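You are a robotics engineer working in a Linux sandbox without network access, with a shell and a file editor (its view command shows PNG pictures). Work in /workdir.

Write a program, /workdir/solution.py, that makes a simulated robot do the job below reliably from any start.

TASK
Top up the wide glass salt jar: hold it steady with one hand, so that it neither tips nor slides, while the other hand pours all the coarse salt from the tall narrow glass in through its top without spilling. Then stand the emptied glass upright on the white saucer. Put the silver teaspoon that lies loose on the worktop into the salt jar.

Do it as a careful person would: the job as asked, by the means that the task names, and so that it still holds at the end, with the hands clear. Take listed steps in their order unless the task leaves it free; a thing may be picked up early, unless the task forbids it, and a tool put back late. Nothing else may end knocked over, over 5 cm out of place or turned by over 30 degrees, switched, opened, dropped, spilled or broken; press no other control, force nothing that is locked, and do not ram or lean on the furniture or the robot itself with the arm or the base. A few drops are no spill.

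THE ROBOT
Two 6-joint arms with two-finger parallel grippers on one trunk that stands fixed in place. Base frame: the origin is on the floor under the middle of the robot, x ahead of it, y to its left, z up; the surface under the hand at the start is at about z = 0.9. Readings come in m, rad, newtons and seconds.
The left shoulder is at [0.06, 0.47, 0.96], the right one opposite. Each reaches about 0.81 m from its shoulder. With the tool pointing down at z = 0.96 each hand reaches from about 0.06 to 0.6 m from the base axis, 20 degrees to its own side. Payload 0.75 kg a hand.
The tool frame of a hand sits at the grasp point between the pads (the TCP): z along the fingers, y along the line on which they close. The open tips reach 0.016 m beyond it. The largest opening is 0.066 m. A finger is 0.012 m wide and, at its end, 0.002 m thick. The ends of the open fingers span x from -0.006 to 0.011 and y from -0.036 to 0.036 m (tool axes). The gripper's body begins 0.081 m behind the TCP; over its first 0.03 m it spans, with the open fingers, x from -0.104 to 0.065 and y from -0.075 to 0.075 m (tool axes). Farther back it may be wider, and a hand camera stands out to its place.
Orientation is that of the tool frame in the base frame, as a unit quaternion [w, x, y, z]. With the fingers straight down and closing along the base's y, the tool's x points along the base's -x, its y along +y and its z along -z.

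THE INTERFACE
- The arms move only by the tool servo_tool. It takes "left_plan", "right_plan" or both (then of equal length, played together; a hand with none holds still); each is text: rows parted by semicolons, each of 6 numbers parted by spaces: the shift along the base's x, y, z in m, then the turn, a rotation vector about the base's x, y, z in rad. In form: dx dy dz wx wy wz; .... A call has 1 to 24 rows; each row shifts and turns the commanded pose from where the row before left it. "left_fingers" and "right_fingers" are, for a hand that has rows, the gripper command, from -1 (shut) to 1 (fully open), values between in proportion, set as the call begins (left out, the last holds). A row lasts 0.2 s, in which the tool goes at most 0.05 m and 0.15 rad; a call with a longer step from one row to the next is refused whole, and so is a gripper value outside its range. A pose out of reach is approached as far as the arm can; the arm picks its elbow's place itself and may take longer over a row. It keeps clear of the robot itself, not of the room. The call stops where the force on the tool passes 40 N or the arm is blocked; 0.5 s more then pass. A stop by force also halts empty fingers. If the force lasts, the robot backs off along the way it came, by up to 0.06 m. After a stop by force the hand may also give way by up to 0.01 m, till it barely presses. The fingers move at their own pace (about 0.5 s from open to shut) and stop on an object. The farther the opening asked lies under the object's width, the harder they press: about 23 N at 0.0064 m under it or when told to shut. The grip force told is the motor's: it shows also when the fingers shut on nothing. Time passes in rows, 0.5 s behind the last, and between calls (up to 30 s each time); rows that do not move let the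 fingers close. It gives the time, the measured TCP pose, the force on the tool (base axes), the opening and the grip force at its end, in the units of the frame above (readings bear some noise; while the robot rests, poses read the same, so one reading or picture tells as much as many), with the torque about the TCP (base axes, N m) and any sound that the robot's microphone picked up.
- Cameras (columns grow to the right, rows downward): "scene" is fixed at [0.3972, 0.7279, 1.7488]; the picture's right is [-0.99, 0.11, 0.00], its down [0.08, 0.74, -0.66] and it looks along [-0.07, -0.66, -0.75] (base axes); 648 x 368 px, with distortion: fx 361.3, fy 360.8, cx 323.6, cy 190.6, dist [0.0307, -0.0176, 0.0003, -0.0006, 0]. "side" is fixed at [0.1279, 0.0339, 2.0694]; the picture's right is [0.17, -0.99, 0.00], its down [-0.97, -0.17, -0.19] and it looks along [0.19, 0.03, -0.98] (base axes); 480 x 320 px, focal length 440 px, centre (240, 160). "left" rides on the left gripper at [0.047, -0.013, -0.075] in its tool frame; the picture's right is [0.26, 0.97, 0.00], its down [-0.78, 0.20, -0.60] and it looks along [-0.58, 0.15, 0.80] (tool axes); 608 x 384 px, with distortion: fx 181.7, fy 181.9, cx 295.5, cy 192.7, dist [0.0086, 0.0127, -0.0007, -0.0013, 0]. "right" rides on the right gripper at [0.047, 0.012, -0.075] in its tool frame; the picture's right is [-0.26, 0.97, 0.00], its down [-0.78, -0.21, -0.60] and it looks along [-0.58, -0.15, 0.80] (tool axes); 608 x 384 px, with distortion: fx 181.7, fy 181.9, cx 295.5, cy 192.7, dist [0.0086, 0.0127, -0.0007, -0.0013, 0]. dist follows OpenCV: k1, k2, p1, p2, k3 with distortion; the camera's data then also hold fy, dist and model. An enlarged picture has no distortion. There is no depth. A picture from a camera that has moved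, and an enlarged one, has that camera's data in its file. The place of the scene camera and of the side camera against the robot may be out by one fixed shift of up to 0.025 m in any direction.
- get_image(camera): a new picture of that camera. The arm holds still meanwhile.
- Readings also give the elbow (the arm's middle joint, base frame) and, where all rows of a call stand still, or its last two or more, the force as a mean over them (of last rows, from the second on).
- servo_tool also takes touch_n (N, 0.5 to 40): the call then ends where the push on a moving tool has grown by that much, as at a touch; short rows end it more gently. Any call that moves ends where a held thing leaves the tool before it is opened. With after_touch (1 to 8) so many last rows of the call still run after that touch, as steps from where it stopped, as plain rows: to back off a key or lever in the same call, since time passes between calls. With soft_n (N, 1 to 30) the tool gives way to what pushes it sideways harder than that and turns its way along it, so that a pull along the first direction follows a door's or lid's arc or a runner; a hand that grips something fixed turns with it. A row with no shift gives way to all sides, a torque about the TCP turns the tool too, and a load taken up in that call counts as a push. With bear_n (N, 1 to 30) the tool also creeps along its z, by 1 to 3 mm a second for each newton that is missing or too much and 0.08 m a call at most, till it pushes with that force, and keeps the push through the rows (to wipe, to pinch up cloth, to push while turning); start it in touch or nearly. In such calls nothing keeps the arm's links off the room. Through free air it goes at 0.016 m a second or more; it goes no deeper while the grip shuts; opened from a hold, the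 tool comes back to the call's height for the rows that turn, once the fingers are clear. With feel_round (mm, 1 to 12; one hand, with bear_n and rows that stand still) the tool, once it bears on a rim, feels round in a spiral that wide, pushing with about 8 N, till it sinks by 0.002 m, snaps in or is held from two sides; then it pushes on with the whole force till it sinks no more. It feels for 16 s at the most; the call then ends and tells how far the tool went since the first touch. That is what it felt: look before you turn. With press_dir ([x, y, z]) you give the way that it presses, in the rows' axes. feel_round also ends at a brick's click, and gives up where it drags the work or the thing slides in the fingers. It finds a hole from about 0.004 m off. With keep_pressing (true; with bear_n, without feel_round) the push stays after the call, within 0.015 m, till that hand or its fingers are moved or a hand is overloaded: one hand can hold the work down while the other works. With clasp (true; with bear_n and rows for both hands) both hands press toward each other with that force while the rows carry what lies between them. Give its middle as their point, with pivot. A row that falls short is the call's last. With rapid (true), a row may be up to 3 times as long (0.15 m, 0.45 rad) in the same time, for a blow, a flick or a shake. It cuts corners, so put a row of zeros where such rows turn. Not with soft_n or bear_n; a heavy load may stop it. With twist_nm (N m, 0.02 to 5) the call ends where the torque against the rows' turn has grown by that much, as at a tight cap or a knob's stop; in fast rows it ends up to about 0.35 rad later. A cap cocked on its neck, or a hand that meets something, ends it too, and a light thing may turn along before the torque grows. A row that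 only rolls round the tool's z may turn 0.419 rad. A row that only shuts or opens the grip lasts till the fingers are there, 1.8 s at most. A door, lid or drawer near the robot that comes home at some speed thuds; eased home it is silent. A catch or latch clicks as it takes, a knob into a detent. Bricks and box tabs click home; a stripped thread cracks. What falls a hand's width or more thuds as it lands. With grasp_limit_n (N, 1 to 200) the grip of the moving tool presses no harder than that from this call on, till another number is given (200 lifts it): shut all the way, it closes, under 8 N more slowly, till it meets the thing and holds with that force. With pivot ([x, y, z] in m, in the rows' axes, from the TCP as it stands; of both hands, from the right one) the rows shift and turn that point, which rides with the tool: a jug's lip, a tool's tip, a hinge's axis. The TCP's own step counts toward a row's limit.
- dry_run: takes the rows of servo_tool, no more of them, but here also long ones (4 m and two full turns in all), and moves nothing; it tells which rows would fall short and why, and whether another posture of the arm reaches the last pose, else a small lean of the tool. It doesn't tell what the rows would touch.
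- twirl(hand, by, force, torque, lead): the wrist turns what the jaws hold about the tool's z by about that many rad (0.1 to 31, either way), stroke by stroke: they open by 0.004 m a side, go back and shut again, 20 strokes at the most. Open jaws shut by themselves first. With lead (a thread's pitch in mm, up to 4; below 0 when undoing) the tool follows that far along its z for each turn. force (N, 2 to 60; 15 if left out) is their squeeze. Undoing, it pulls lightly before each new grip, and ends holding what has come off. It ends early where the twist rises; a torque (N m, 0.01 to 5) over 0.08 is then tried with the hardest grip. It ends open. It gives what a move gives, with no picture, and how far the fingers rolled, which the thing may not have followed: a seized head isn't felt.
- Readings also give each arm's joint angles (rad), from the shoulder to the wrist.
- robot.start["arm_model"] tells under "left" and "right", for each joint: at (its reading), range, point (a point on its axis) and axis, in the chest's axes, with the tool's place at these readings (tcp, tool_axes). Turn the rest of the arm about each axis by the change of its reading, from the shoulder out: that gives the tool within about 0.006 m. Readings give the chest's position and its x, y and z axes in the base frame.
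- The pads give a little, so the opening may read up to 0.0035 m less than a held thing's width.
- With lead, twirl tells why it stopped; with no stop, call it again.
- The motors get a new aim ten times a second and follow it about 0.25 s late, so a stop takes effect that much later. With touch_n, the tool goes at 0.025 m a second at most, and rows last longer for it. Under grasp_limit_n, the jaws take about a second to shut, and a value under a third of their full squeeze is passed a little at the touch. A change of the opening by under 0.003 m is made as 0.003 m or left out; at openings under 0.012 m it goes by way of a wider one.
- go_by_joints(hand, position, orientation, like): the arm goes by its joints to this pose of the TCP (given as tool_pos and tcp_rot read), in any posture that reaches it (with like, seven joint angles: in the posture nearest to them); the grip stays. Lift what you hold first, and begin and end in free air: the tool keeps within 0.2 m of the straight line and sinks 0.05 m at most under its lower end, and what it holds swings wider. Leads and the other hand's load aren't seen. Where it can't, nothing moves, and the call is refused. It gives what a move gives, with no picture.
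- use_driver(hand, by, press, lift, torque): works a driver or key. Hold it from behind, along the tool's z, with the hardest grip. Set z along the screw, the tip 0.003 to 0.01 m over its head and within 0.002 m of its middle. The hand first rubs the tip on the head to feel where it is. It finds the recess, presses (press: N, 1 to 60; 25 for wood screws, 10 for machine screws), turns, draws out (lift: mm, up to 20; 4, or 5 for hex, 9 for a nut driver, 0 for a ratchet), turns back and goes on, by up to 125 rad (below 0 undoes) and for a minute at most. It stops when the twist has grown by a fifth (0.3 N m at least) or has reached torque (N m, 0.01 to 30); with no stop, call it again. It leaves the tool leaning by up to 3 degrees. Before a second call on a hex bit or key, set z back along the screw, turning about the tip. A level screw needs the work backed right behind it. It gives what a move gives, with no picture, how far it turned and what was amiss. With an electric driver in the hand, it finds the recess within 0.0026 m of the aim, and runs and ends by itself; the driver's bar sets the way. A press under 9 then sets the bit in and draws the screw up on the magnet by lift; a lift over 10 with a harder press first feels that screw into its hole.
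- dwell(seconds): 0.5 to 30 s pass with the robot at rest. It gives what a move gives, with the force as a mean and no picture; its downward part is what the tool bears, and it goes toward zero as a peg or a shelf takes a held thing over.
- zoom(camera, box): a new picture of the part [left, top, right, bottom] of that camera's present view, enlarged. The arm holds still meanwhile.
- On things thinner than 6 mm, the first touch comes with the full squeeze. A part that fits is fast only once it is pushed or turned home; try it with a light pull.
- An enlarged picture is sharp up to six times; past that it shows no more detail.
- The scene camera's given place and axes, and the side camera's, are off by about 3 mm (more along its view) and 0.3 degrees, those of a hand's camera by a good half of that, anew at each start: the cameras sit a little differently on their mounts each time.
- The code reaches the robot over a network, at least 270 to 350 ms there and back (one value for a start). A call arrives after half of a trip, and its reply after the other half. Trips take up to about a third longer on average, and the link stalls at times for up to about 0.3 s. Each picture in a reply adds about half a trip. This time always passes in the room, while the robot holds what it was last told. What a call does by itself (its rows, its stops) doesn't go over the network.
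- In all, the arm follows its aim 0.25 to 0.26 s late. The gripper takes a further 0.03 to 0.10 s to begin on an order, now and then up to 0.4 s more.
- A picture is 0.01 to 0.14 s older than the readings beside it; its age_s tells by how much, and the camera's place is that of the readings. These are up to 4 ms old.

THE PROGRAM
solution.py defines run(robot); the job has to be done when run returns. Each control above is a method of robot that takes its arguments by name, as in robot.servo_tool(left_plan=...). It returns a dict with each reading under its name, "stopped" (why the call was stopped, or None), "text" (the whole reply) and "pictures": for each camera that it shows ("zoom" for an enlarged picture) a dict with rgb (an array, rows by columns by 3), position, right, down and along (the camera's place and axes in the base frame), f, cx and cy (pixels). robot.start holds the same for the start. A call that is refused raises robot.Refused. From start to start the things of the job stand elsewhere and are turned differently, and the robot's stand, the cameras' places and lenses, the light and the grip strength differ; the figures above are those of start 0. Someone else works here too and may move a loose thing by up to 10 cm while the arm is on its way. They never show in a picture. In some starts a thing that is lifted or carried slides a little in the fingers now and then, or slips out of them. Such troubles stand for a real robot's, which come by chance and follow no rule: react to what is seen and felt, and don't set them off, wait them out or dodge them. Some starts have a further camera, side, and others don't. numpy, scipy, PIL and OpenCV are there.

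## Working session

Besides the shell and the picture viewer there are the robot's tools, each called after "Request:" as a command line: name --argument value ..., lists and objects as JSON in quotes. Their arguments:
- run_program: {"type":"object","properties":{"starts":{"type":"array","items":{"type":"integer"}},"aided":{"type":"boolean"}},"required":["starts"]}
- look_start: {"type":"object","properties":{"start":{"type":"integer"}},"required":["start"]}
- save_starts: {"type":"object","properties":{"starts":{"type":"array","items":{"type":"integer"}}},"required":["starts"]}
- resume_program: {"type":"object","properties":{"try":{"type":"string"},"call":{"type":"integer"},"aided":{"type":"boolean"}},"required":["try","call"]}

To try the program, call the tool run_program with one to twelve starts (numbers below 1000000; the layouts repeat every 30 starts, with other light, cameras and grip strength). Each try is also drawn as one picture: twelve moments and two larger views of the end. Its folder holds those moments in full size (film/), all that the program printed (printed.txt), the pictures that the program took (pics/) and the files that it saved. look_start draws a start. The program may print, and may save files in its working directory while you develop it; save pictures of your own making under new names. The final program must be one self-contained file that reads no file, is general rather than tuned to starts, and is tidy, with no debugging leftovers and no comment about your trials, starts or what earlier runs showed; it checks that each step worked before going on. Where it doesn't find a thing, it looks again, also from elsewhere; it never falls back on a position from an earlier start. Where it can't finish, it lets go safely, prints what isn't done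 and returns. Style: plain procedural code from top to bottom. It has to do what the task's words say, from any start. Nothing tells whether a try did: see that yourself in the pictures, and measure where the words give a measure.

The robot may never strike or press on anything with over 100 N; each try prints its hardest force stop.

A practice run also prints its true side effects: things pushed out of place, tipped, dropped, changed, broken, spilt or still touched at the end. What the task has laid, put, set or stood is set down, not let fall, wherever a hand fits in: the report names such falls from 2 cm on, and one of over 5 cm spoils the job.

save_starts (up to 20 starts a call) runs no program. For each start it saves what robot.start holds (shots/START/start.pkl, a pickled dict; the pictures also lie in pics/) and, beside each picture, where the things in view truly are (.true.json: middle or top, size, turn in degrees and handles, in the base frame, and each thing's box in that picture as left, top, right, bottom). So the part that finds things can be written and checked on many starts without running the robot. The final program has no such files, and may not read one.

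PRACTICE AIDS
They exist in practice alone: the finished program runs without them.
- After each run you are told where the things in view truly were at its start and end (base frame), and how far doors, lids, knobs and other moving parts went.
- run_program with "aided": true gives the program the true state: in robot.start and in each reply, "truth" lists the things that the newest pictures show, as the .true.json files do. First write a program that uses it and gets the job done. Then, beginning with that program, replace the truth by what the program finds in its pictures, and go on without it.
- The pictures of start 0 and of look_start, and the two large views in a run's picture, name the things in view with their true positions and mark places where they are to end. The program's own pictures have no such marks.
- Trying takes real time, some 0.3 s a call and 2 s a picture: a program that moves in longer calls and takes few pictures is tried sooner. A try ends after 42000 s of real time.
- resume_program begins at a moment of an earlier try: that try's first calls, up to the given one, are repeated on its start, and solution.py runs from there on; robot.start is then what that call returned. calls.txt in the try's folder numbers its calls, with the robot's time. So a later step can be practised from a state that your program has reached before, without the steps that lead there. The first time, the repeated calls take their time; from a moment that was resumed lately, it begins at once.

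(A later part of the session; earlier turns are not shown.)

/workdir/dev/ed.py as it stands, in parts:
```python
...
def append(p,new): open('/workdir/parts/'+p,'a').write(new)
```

View /workdir/v/fin_a.png

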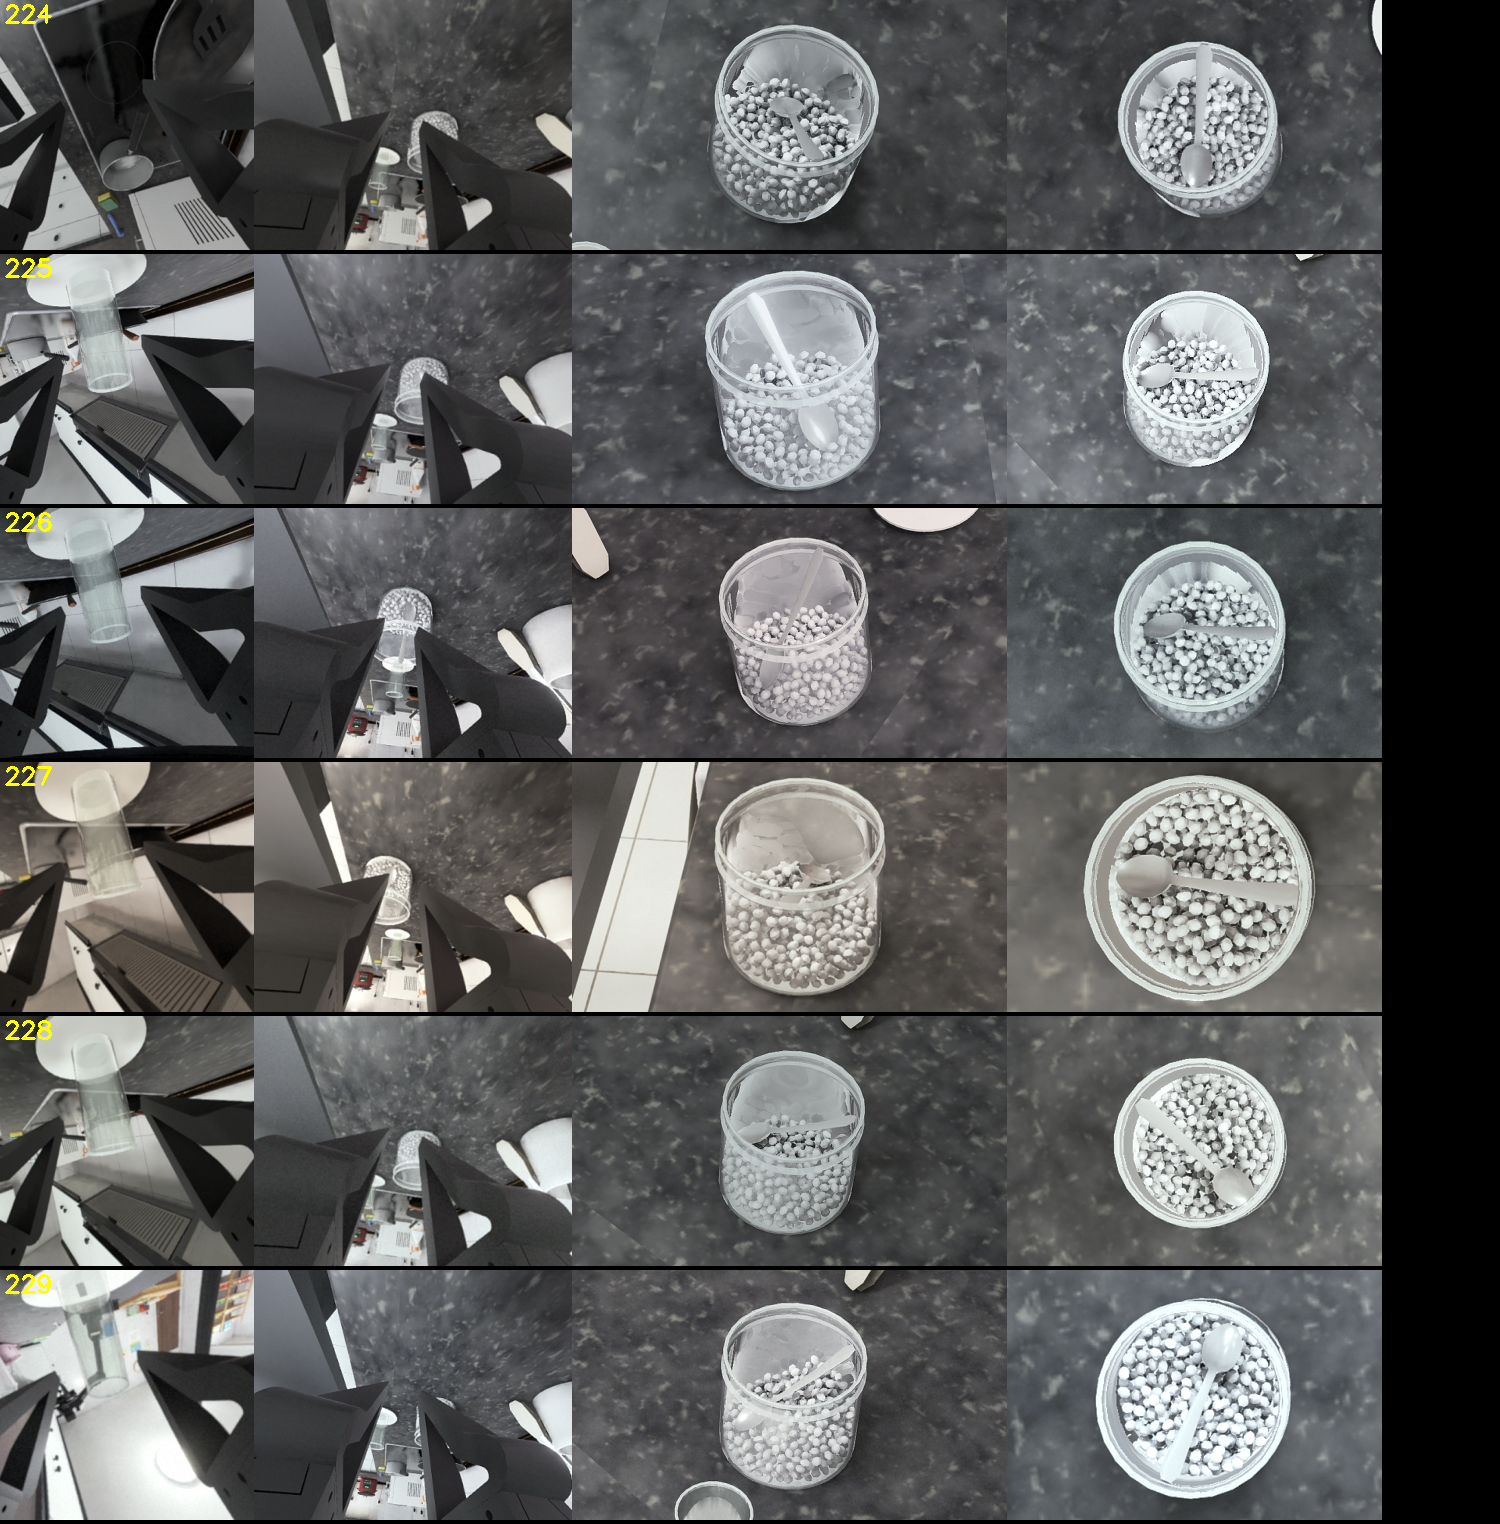

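View /workdir/v/fin_b.png

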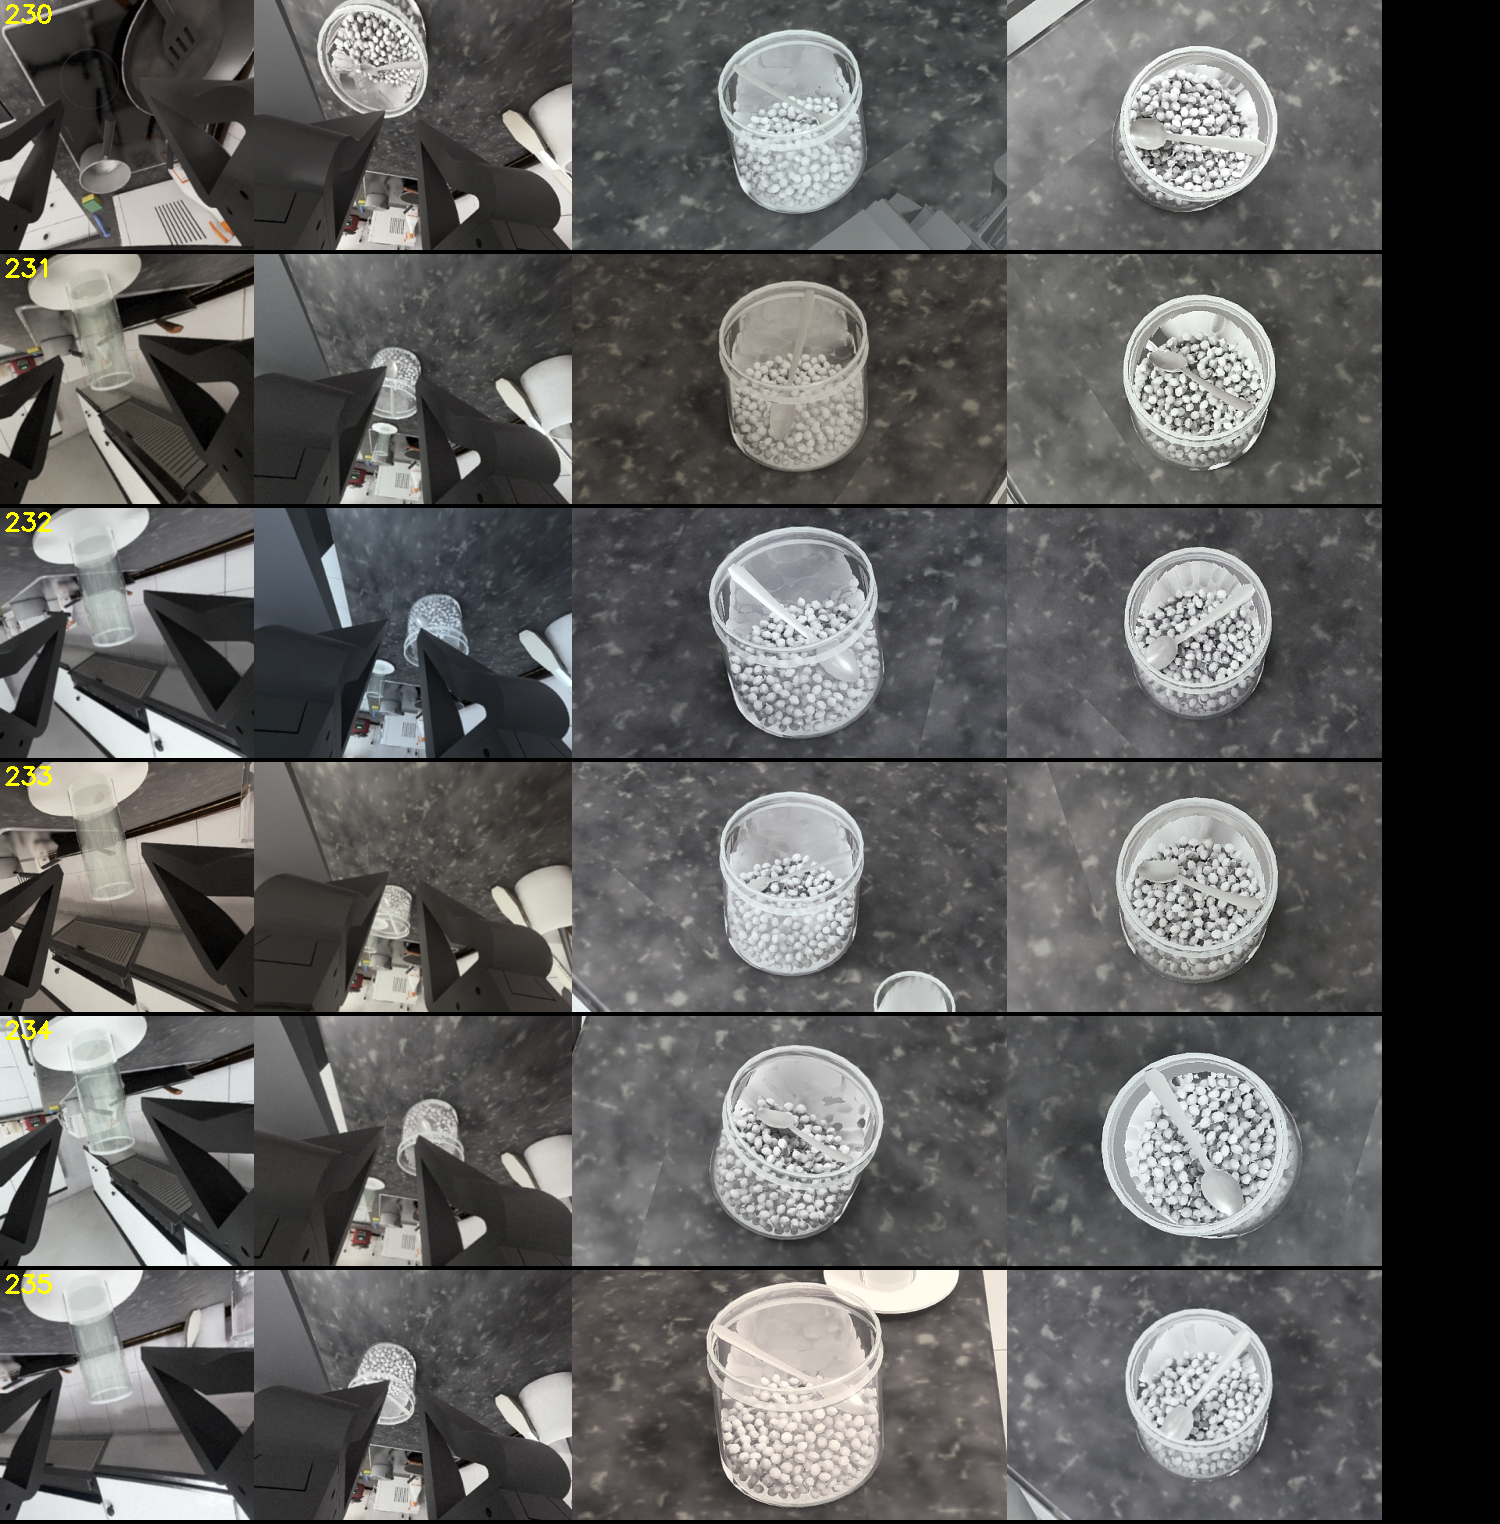

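```bash
cd /workdir && for s in 224 230 227; do echo "== $s"; sed -n '160,200p' runs/046_start$s/calls.txt | cut -c1-170; ls runs/046_start$s/pics | grep png | tail -n 75 | tr '\n' ' '; echo; done; cat parts/85_spoonjob.py | sed -n 1,230p
```

```text
== 224
160 375.3 s zoom
161 376.5 s servo_tool
162 379.1 s servo_tool
163 379.4 s get_image
164 384.8 s servo_tool
165 387.3 s servo_tool
166 392.1 s servo_tool
167 392.4 s get_image
168 392.8 s zoom
169 393.3 s zoom
170 395.5 s servo_tool
171 395.8 s get_image
172 397.8 s servo_tool
173 398.8 s servo_tool
174 399.8 s servo_tool
175 400.8 s servo_tool
176 401.8 s servo_tool
177 402.8 s servo_tool
178 403.8 s servo_tool
179 404.7 s servo_tool
180 405.9 s servo_tool
181 408.3 s servo_tool
182 411.1 s servo_tool
183 412.3 s servo_tool
184 414.9 s servo_tool
185 419.1 s servo_tool
186 419.4 s get_image
187 423.2 s servo_tool
188 423.5 s get_image
189 427.3 s servo_tool
190 427.5 s get_image
191 432.1 s servo_tool
192 432.4 s get_image
193 436.8 s servo_tool
194 440.4 s servo_tool
195 440.7 s get_image
196 446.5 s servo_tool
197 451.7 s servo_tool
198 452.0 s get_image
199 456.9 s servo_tool
200 461.1 s servo_tool
096_right.png 100_right.png 106_left.png 107_zoom.png 108_zoom.png 111_left.png 119_left.png 122_right.png 124_right.png 127_right.png 129_right.png 131_right.png 133_right.png 136_right.png 138_right.png 140_right.png 144_right.png 146_right.png 149_right.png 151_right.png 159_left.png 160_zoom.png 161_zoom.png 163_right.png 166_right.png 168_right.png 170_right.png 171_left.png 172_right.png 173_zoom.png 174_zoom.png 190_left.png 191_right.png 192_zoom.png 193_zoom.png 196_right.png 201_left.png 202_zoom.png 203_zoom.png 205_left.png 221_left.png 223_left.png 225_left.png 228_left.png 231_left.png 235_left.png 239_right.png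 241_right.png 243_right.png 246_right.png 249_right.png 252_right.png 256_zoom.png 257_zoom.png 258_zoom.png 259_zoom.png 260_zoom.png 261_zoom.png 265_left.png 266_zoom.png 267_zoom.png 270_left.png 287_left.png 288_right.png 289_zoom.png 290_zoom.png 300_left.png 301_zoom.png 302_zoom.png 305_zoom.png 306_zoom.png 307_zoom.png 308_zoom.png 310_zoom.png 311_zoom.png 
== 230
160 401.3 s servo_tool
161 404.1 s servo_tool
162 404.5 s get_image
163 408.7 s servo_tool
164 412.2 s servo_tool
165 422.4 s servo_tool
166 425.9 s servo_tool
167 426.3 s get_image
168 426.9 s zoom
169 427.5 s zoom
170 429.6 s servo_tool
171 430.0 s get_image
172 432.1 s servo_tool
173 433.2 s servo_tool
174 434.3 s servo_tool
175 435.4 s servo_tool
176 436.7 s servo_tool
177 437.8 s servo_tool
178 438.9 s servo_tool
179 440.0 s servo_tool
180 441.1 s servo_tool
181 442.4 s servo_tool
182 445.0 s servo_tool
183 448.1 s servo_tool
184 449.9 s servo_tool
185 452.6 s servo_tool
186 458.4 s servo_tool
187 458.7 s get_image
188 462.9 s servo_tool
189 463.3 s get_image
190 467.2 s servo_tool
191 467.5 s get_image
192 472.3 s servo_tool
193 472.7 s get_image
194 477.1 s servo_tool
195 480.8 s servo_tool
196 481.1 s get_image
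197 487.1 s servo_tool
198 492.5 s servo_tool
199 493.0 s get_image
200 498.1 s servo_tool
106_left.png 107_zoom.png 108_zoom.png 110_left.png 115_left.png 117_right.png 119_right.png 121_right.png 124_right.png 126_right.png 128_right.png 130_right.png 133_right.png 135_right.png 139_right.png 141_right.png 143_right.png 146_right.png 154_left.png 155_zoom.png 156_zoom.png 158_right.png 160_right.png 162_right.png 165_right.png 167_right.png 169_right.png 170_left.png 171_right.png 172_zoom.png 173_zoom.png 189_left.png 190_right.png 191_zoom.png 192_zoom.png 195_right.png 201_left.png 202_zoom.png 203_zoom.png 205_left.png 223_left.png 225_left.png 227_left.png 229_left.png 232_left.png 236_left.png 240_right.png 242_right.png 245_right.png 247_right.png 250_right.png 254_right.png 257_zoom.png 258_zoom.png 259_zoom.png 260_zoom.png 261_zoom.png 262_zoom.png 267_left.png 268_zoom.png 269_zoom.png 272_left.png 285_left.png 286_right.png 287_zoom.png 288_zoom.png 296_left.png 297_zoom.png 298_zoom.png 300_zoom.png 301_zoom.png 302_zoom.png 303_zoom.png 306_zoom.png 307_zoom.png 
== 227
160 397.5 s servo_tool
161 398.6 s servo_tool
162 399.0 s get_image
163 399.4 s get_image
164 400.0 s zoom
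165 400.6 s zoom
166 401.8 s servo_tool
167 404.4 s servo_tool
168 404.8 s get_image
169 409.3 s servo_tool
170 413.1 s servo_tool
171 420.8 s servo_tool
172 424.5 s servo_tool
173 424.9 s get_image
174 425.4 s zoom
175 425.8 s zoom
176 428.8 s servo_tool
177 429.2 s get_image
178 429.7 s get_image
179 430.2 s zoom
180 430.7 s zoom
181 435.1 s servo_tool
182 440.1 s servo_tool
183 444.5 s servo_tool
184 444.9 s get_image
185 445.4 s zoom
186 445.8 s zoom
187 447.9 s servo_tool
188 449.7 s servo_tool
189 450.0 s get_image
190 452.1 s servo_tool
191 453.1 s servo_tool
192 454.1 s servo_tool
193 455.1 s servo_tool
194 456.2 s servo_tool
195 457.2 s servo_tool
196 458.3 s servo_tool
197 459.3 s servo_tool
198 460.5 s servo_tool
199 462.9 s servo_tool
200 467.7 s servo_tool
075_right.png 079_right.png 083_zoom.png 084_zoom.png 085_zoom.png 086_zoom.png 087_zoom.png 088_zoom.png 093_right.png 094_zoom.png 095_zoom.png 097_right.png 101_right.png 107_left.png 108_zoom.png 109_zoom.png 113_left.png 118_left.png 120_right.png 122_right.png 125_right.png 127_right.png 129_right.png 131_right.png 134_right.png 136_right.png 138_right.png 141_right.png 144_right.png 147_right.png 149_right.png 151_right.png 160_left.png 161_zoom.png 162_zoom.png 164_right.png 166_right.png 168_right.png 170_right.png 173_right.png 175_right.png 177_right.png 178_left.png 179_right.png 180_zoom.png 181_zoom.png 196_left.png 197_right.png 198_zoom.png 199_zoom.png 202_right.png 208_left.png 209_zoom.png 210_zoom.png 212_left.png 213_right.png 214_zoom.png 215_zoom.png 220_left.png 221_zoom.png 222_zoom.png 225_left.png 238_left.png 239_right.png 240_zoom.png 241_zoom.png 251_left.png 252_zoom.png 253_zoom.png 255_zoom.png 256_zoom.png 257_zoom.png 258_zoom.png 261_zoom.png 262_zoom.png 


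# ---------------------------------------------------------------- the spoon

def take_spoon(robot, world):
    """Pinch the spoon's handle and lift it."""
    grip = plan_spoon(world)
    if grip is None:
        return False

    def grasp(height):
        return raised(tool_for(grip, *world["things"]["spoon"]), height)

    set_fingers(robot, world, "left", SPOON_OPENING)
    if not (come_to(robot, world, "left", "spoon", grasp(0.05))
            and go_straight(robot, world, "left", grasp(0.02), within=0.0025)
            and close_look(world, snap(robot, world, "left"), "spoon")
            and sink_to_touch(robot, world, "left", grasp(0), 0.007)
            and grip_thing(robot, world, "left", "spoon")):
        return False
    return go_straight(robot, world, "left", world["way out"].pop("left"), 0.25) and holds(world, "left", "spoon")


def set_spoon_down(robot, world):
    """Lay the gripped spoon on an open part of the worktop."""
    pose = plan_spoon_rest(world)
    if travel(robot, world, "left", raised(pose, 0.05)) and sink_to_touch(robot, world, "left", pose, 0.012):
        place, axes = held_pose(world, "left")
        world["things"]["spoon"] = standing(np.r_[place[:2], heading_of(axes)])
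        world["way out"]["left"] = raised(pose, 0.05)
        let_go(robot, world, "left")


def lay_spoon_in(robot, world):
    """Take the spoon, anew if the first grip is awkward, and lay it on the salt in the jar."""
    if not (holds(world, "left", "spoon") or take_spoon(robot, world)):
        return False
    cost, over, inside = best_way_in(world, world["grip"]["left"])
    if cost > AWKWARD + 2:
        set_spoon_down(robot, world)
        return False
    if not (travel(robot, world, "left", over) and still_there(robot, world, "jar")
            and settle(robot, world, "left", over, 0.003)):
        return False
    world["way out"]["left"] = over
    if not (go_straight(robot, world, "left", raised(inside, 0.03), 0.3, 0.004)
            and go_straight(robot, world, "left", inside, 0.12) and holds(world, "left", "spoon")):
        return False
    world["things"]["spoon"] = held_pose(world, "left")
    let_go(robot, world, "left")
    return True


def last_seen_in_jar(world):
    things = world["things"]
    return "spoon" in things and np.linalg.norm((things["spoon"][0] - things["jar"][0])[:2]) < JAR_RADIUS - JAR_WALL


def stirred(world, one, other):
    """Whether anything inside the jar differs between two shots of the same view by more than their grain."""
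    change = np.exp(one["light"]) - np.exp(other["light"])
    change = np.abs(cv2.GaussianBlur(change, (0, 0), 1.5) - cv2.GaussianBlur(change, (0, 0), 8))
    rim = world["things"]["jar"][0] + JAR_HEIGHT * UP + JAR_RADIUS * heading_vector(np.arange(36) * 10 * DEG)
    mouth = np.zeros(change.shape, np.float32)
    cv2.fillConvexPoly(mouth, np.rint(to_pixels(other, camera_pose(world, other), rim)).astype(np.int32), 1)
    return np.mean(change * mouth * open_view(world, other) > 7.5 * max(np.median(change), 0.15)) > 0.001


def comes_to_rest(robot, world):
    """Watch the jar till the spoon no longer slides or sinks in the salt; False if it keeps moving."""
    corners = world["things"]["jar"][0] + combinations([-0.07, 0.07], [-0.07, 0.07], [0, JAR_HEIGHT])
    shots = zoom_all(robot, world, corners)
    for _ in range(8):
        robot.dwell(seconds=15)
        before, shots = shots, zoom_all(robot, world, corners)
        if not any(stirred(world, *pair) for pair in zip(before, shots)):
            return True
    return False


def put_spoon(robot, world):
    """Put the spoon into the jar, and see that it has not landed beside it."""
    if not (last_seen_in_jar(world) or lay_spoon_in(robot, world)):
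        return False
    go_to_viewpoint(robot, world, "left", WATCHING)
    look_round(robot, world, ["left"])
    go_to_viewpoint(robot, world, "left", PARKED)
    look_round(robot, world)
    if not last_seen_in_jar(world):
        return False
    world["loose"] -= {"spoon"}
    return True


# ---------------------------------------------------------------- the job

ATTEMPTS = 7


def draw_back(robot, world):
    """Draw away each hand that holds nothing or is in the jar; True if a thing has slipped out of one."""
    slipped = False
    for hand in HANDS:
        name = world["holding"][hand]
        if name and holds(world, hand, name):
            if name == "spoon" and hand in world["way out"]:
                go_straight(robot, world, hand, world["way out"].pop(hand))
            continue
        if hand in world["way out"]:
            world["missed"][hand].append(true_joints(world, hand))
        if name and name not in world["things"]:
            place, axes = held_pose(world, hand)
            world["things"][name] = standing(np.r_[place[:2], heading_of(axes)])
            world["way out"].setdefault(hand, backed_off(tool_pose(world, hand), STAND_OFF))
            slipped = True
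        let_go(robot, world, hand)
    return slipped


def empty_hands(robot, world):
    """Set the glass or the spoon down on the worktop, and let go of the jar."""
    if holds(world, "right", "glass"):
        set_glass_down(robot, world)
    if holds(world, "left", "spoon"):
        set_spoon_down(robot, world)
    if world["holding"]["left"] == "jar":
        let_go(robot, world, "left")
        go_to_viewpoint(robot, world, "left", PARKED)
    draw_back(robot, world)


def recover(robot, world, thorough):
    """After a step went wrong: draw back, look again, and stand up the glass if it has fallen.

    If `thorough`, or if a thing has slipped out, the whole worktop is searched with empty hands.
    """
    thorough = draw_back(robot, world) or thorough
    if thorough or not (well_gripped(world) or holds(world, "left", "spoon")):
        empty_hands(robot, world)
    if thorough and not any(world["holding"].values()):
        shots = tour(robot, world, LOOKOUTS)
        find_things(world, shots + sum(picture_worktop(robot, world).values(), []))
    elif world["things"]:
        look_round(robot, world, HANDS)
    if has_fallen(world, "glass"):
        right_glass(robot, world)


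def new_world(start):
    world = {"arm": {hand: read_arm(start, hand) for hand in HANDS}, "joints": {}, "opening": {}, "push": {},
             "sag": dict.fromkeys(HANDS, np.zeros(6)), "calibration": np.zeros(len(CALIBRATION_SPREAD)), "survey": {},
             "things": {}, "loose": {"jar", "glass", "saucer", "spoon"}, "clutter": clutter_distances(True),
             "holding": dict.fromkeys(HANDS), "load": dict.fromkeys(HANDS, NO_LOAD),
             "missed": {hand: [] for hand in HANDS}, "poured": False, "stop": "", "grip": {}, "way out": {},
             "tour shifts": itertools.cycle(TOUR_SHIFTS)}
    take_readings(world, start)
    world["aim"] = dict(world["joints"])
    world["overview"] = {camera: make_shot(world, camera, picture)
                         for camera, picture in start["pictures"].items() if camera not in HANDS}
    return world


def carry_out(robot, world, step, needs):
    """Try a step till it has worked; False if it doesn't."""
    for attempt in range(ATTEMPTS):
        try:
            if attempt and step is not survey:
                recover(robot, world, thorough=attempt % 3 == 0)
            at_hand = set(world["things"]) | set(world["holding"].values())
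            if set(needs) <= at_hand and not has_fallen(world, "glass") and step(robot, world):
                return True
        except robot.Refused as refusal:
            print("A call was refused:", refusal)
    return False


def run(robot):
    world = new_world(robot.start)
    steps = [(survey, (), "find the jar, the glass, the saucer and the teaspoon"),
             (pour_salt, ("glass", "jar", "saucer"), "pour the salt into the jar"),
             (stand_glass, ("glass", "saucer"), "stand the glass on the saucer"),
             (put_spoon, ("spoon", "jar"), "put the teaspoon into the jar"),
             (comes_to_rest, ("jar",), "see the teaspoon come to rest")]
    while steps and carry_out(robot, world, *steps[0][:2]):
        steps.pop(0)
    if steps:
        draw_back(robot, world)
        empty_hands(robot, world)
        for hand in HANDS:
            if not world["holding"][hand]:
                go_to_viewpoint(robot, world, hand, PARKED)
        print("Not done:", "; ".join(step[2] for step in steps))
    else:
        print("Done: the salt is in the jar, the glass on the saucer and the teaspoon in the jar.")
```

View /workdir/runs/046_start224/film.png

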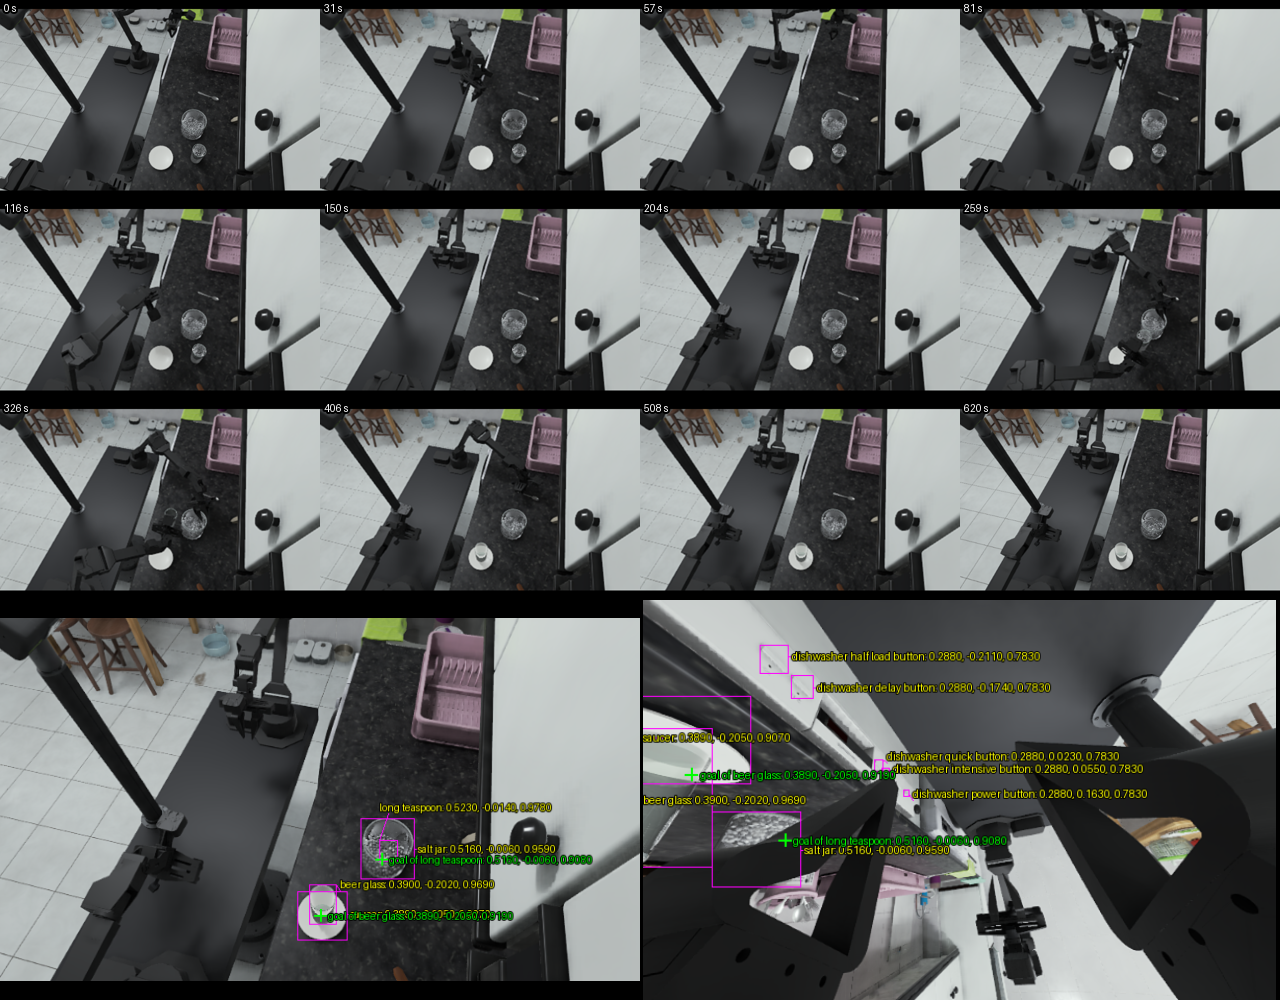

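View /workdir/runs/046_start230/film.png

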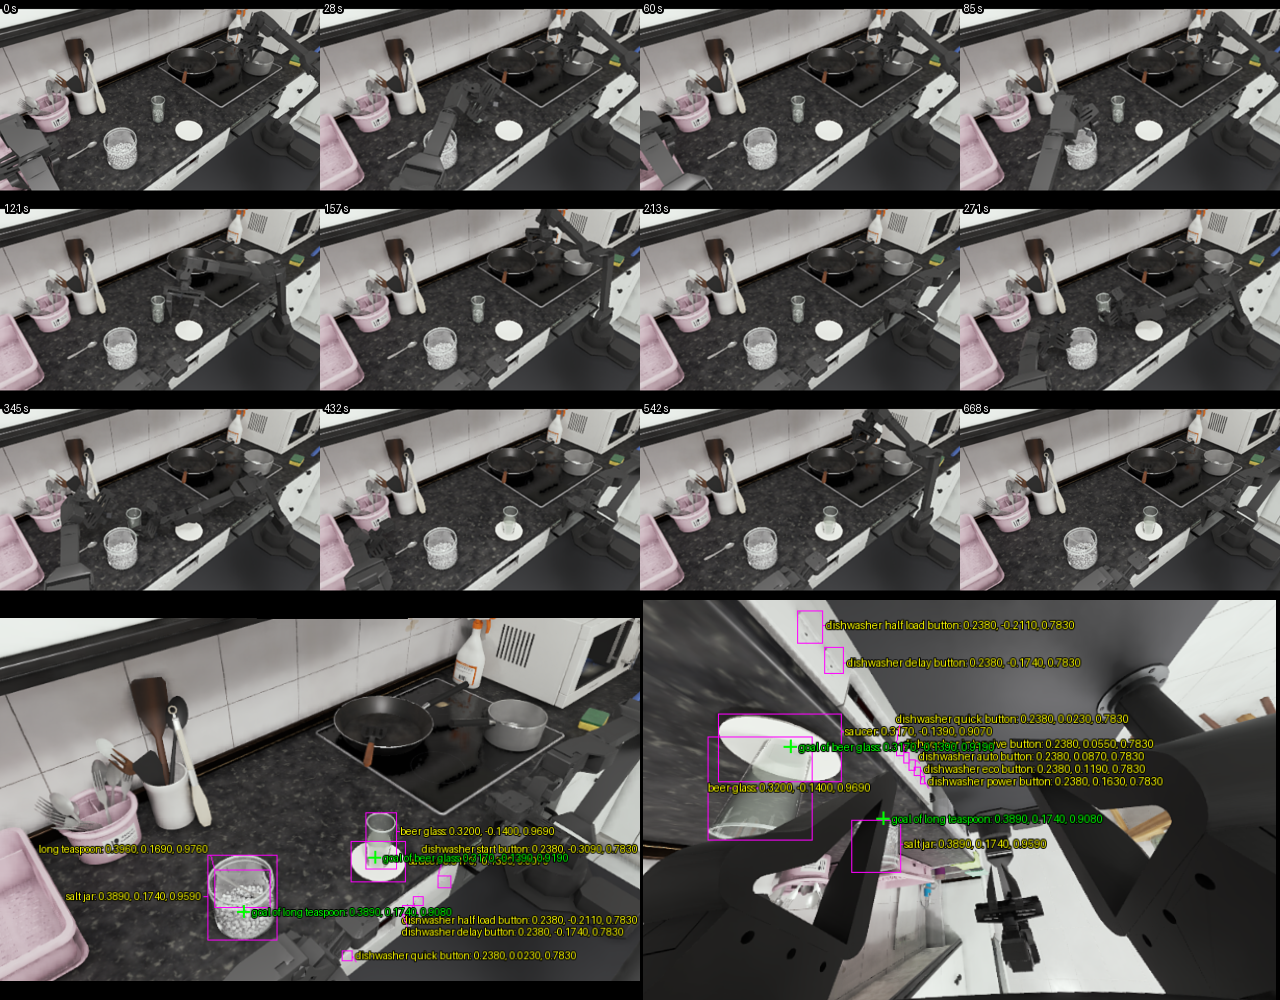

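```bash
cd /workdir && python3 - <<'E'
import cv2, numpy as np
rows=[("224",["196_right","205_left","270_left"]),("230",["195_right","205_left","272_left"]),("227",["208_left","212_left","225_left"])]
out=[]
for s,names in rows:
    r=[]
    for n in names:
        im=cv2.imread(f"runs/046_start{s}/pics/{n}.png"); im=cv2.resize(im,(608,384))
        cv2.putText(im,f"{s} {n}",(5,22),0,0.7,(0,255,255),2); r.append(im)
    out.append(np.hstack(r))
cv2.imwrite("v/fin_c.png",np.vstack(out))
rows=[("224",["202_zoom","203_zoom","266_zoom","267_zoom"]),("230",["202_zoom","203_zoom","268_zoom","269_zoom"]),("227",["209_zoom","210_zoom","221_zoom","222_zoom"])]
out=[]
for s,names in rows:
    r=[]
    for n in names:
        im=cv2.imread(f"runs/046_start{s}/pics/{n}.png"); im=cv2.resize(im,(420,270))
        cv2.putText(im,f"{s} {n}",(5,22),0,0.7,(0,255,255),2); r.append(im)
    out.append(np.hstack(r))
cv2.imwrite("v/fin_d.png",np.vstack(out))
E
ls runs/046_start224; sed -n 1,40p dev/trace.py
```

```text
calls.txt
film
film.png
pics
printed.txt
solution.py
from off import *
np.set_printoptions(precision=4,suppress=True,linewidth=200)
L,world,shots=load(sys.argv[1]); a,b=int(sys.argv[2]),int(sys.argv[3])
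T={}
for i in range(len(L)):
    n,k,r=L[i][:3]
    if 'time' in r: take_readings(world,r)
    new={NAMES[t['name']]:t for t in r.get('truth',[]) if t['name'] in NAMES}
    ch=' '.join('%s%s y%s t%s'%(q,t['centre'],t.get('yaw'),t.get('tilt')) for q,t in new.items() if q in T and (t['centre']!=T[q]['centre'] or t.get('tilt')!=T[q].get('tilt')))
    T.update(new)
    if not a<=i<b: continue
    if n=='mark':
        th=L[i][3].get('things',{})
        print(i,k['text'],*['%s%s'%(q,np.round(th[q][0][:2],4)) for q in th if q in k['text']])
    elif n=='servo_tool':
        h='left' if 'left_plan' in k else 'right'
        print(i,'t%.0f'%r['time'],h[0],k[h+'_plan'].count(';')+1,tool_pose(world,h)[0],r[h+'_contact_force'],r[h+'_opening'],ch)
    elif ch: print(i,n,ch)
```

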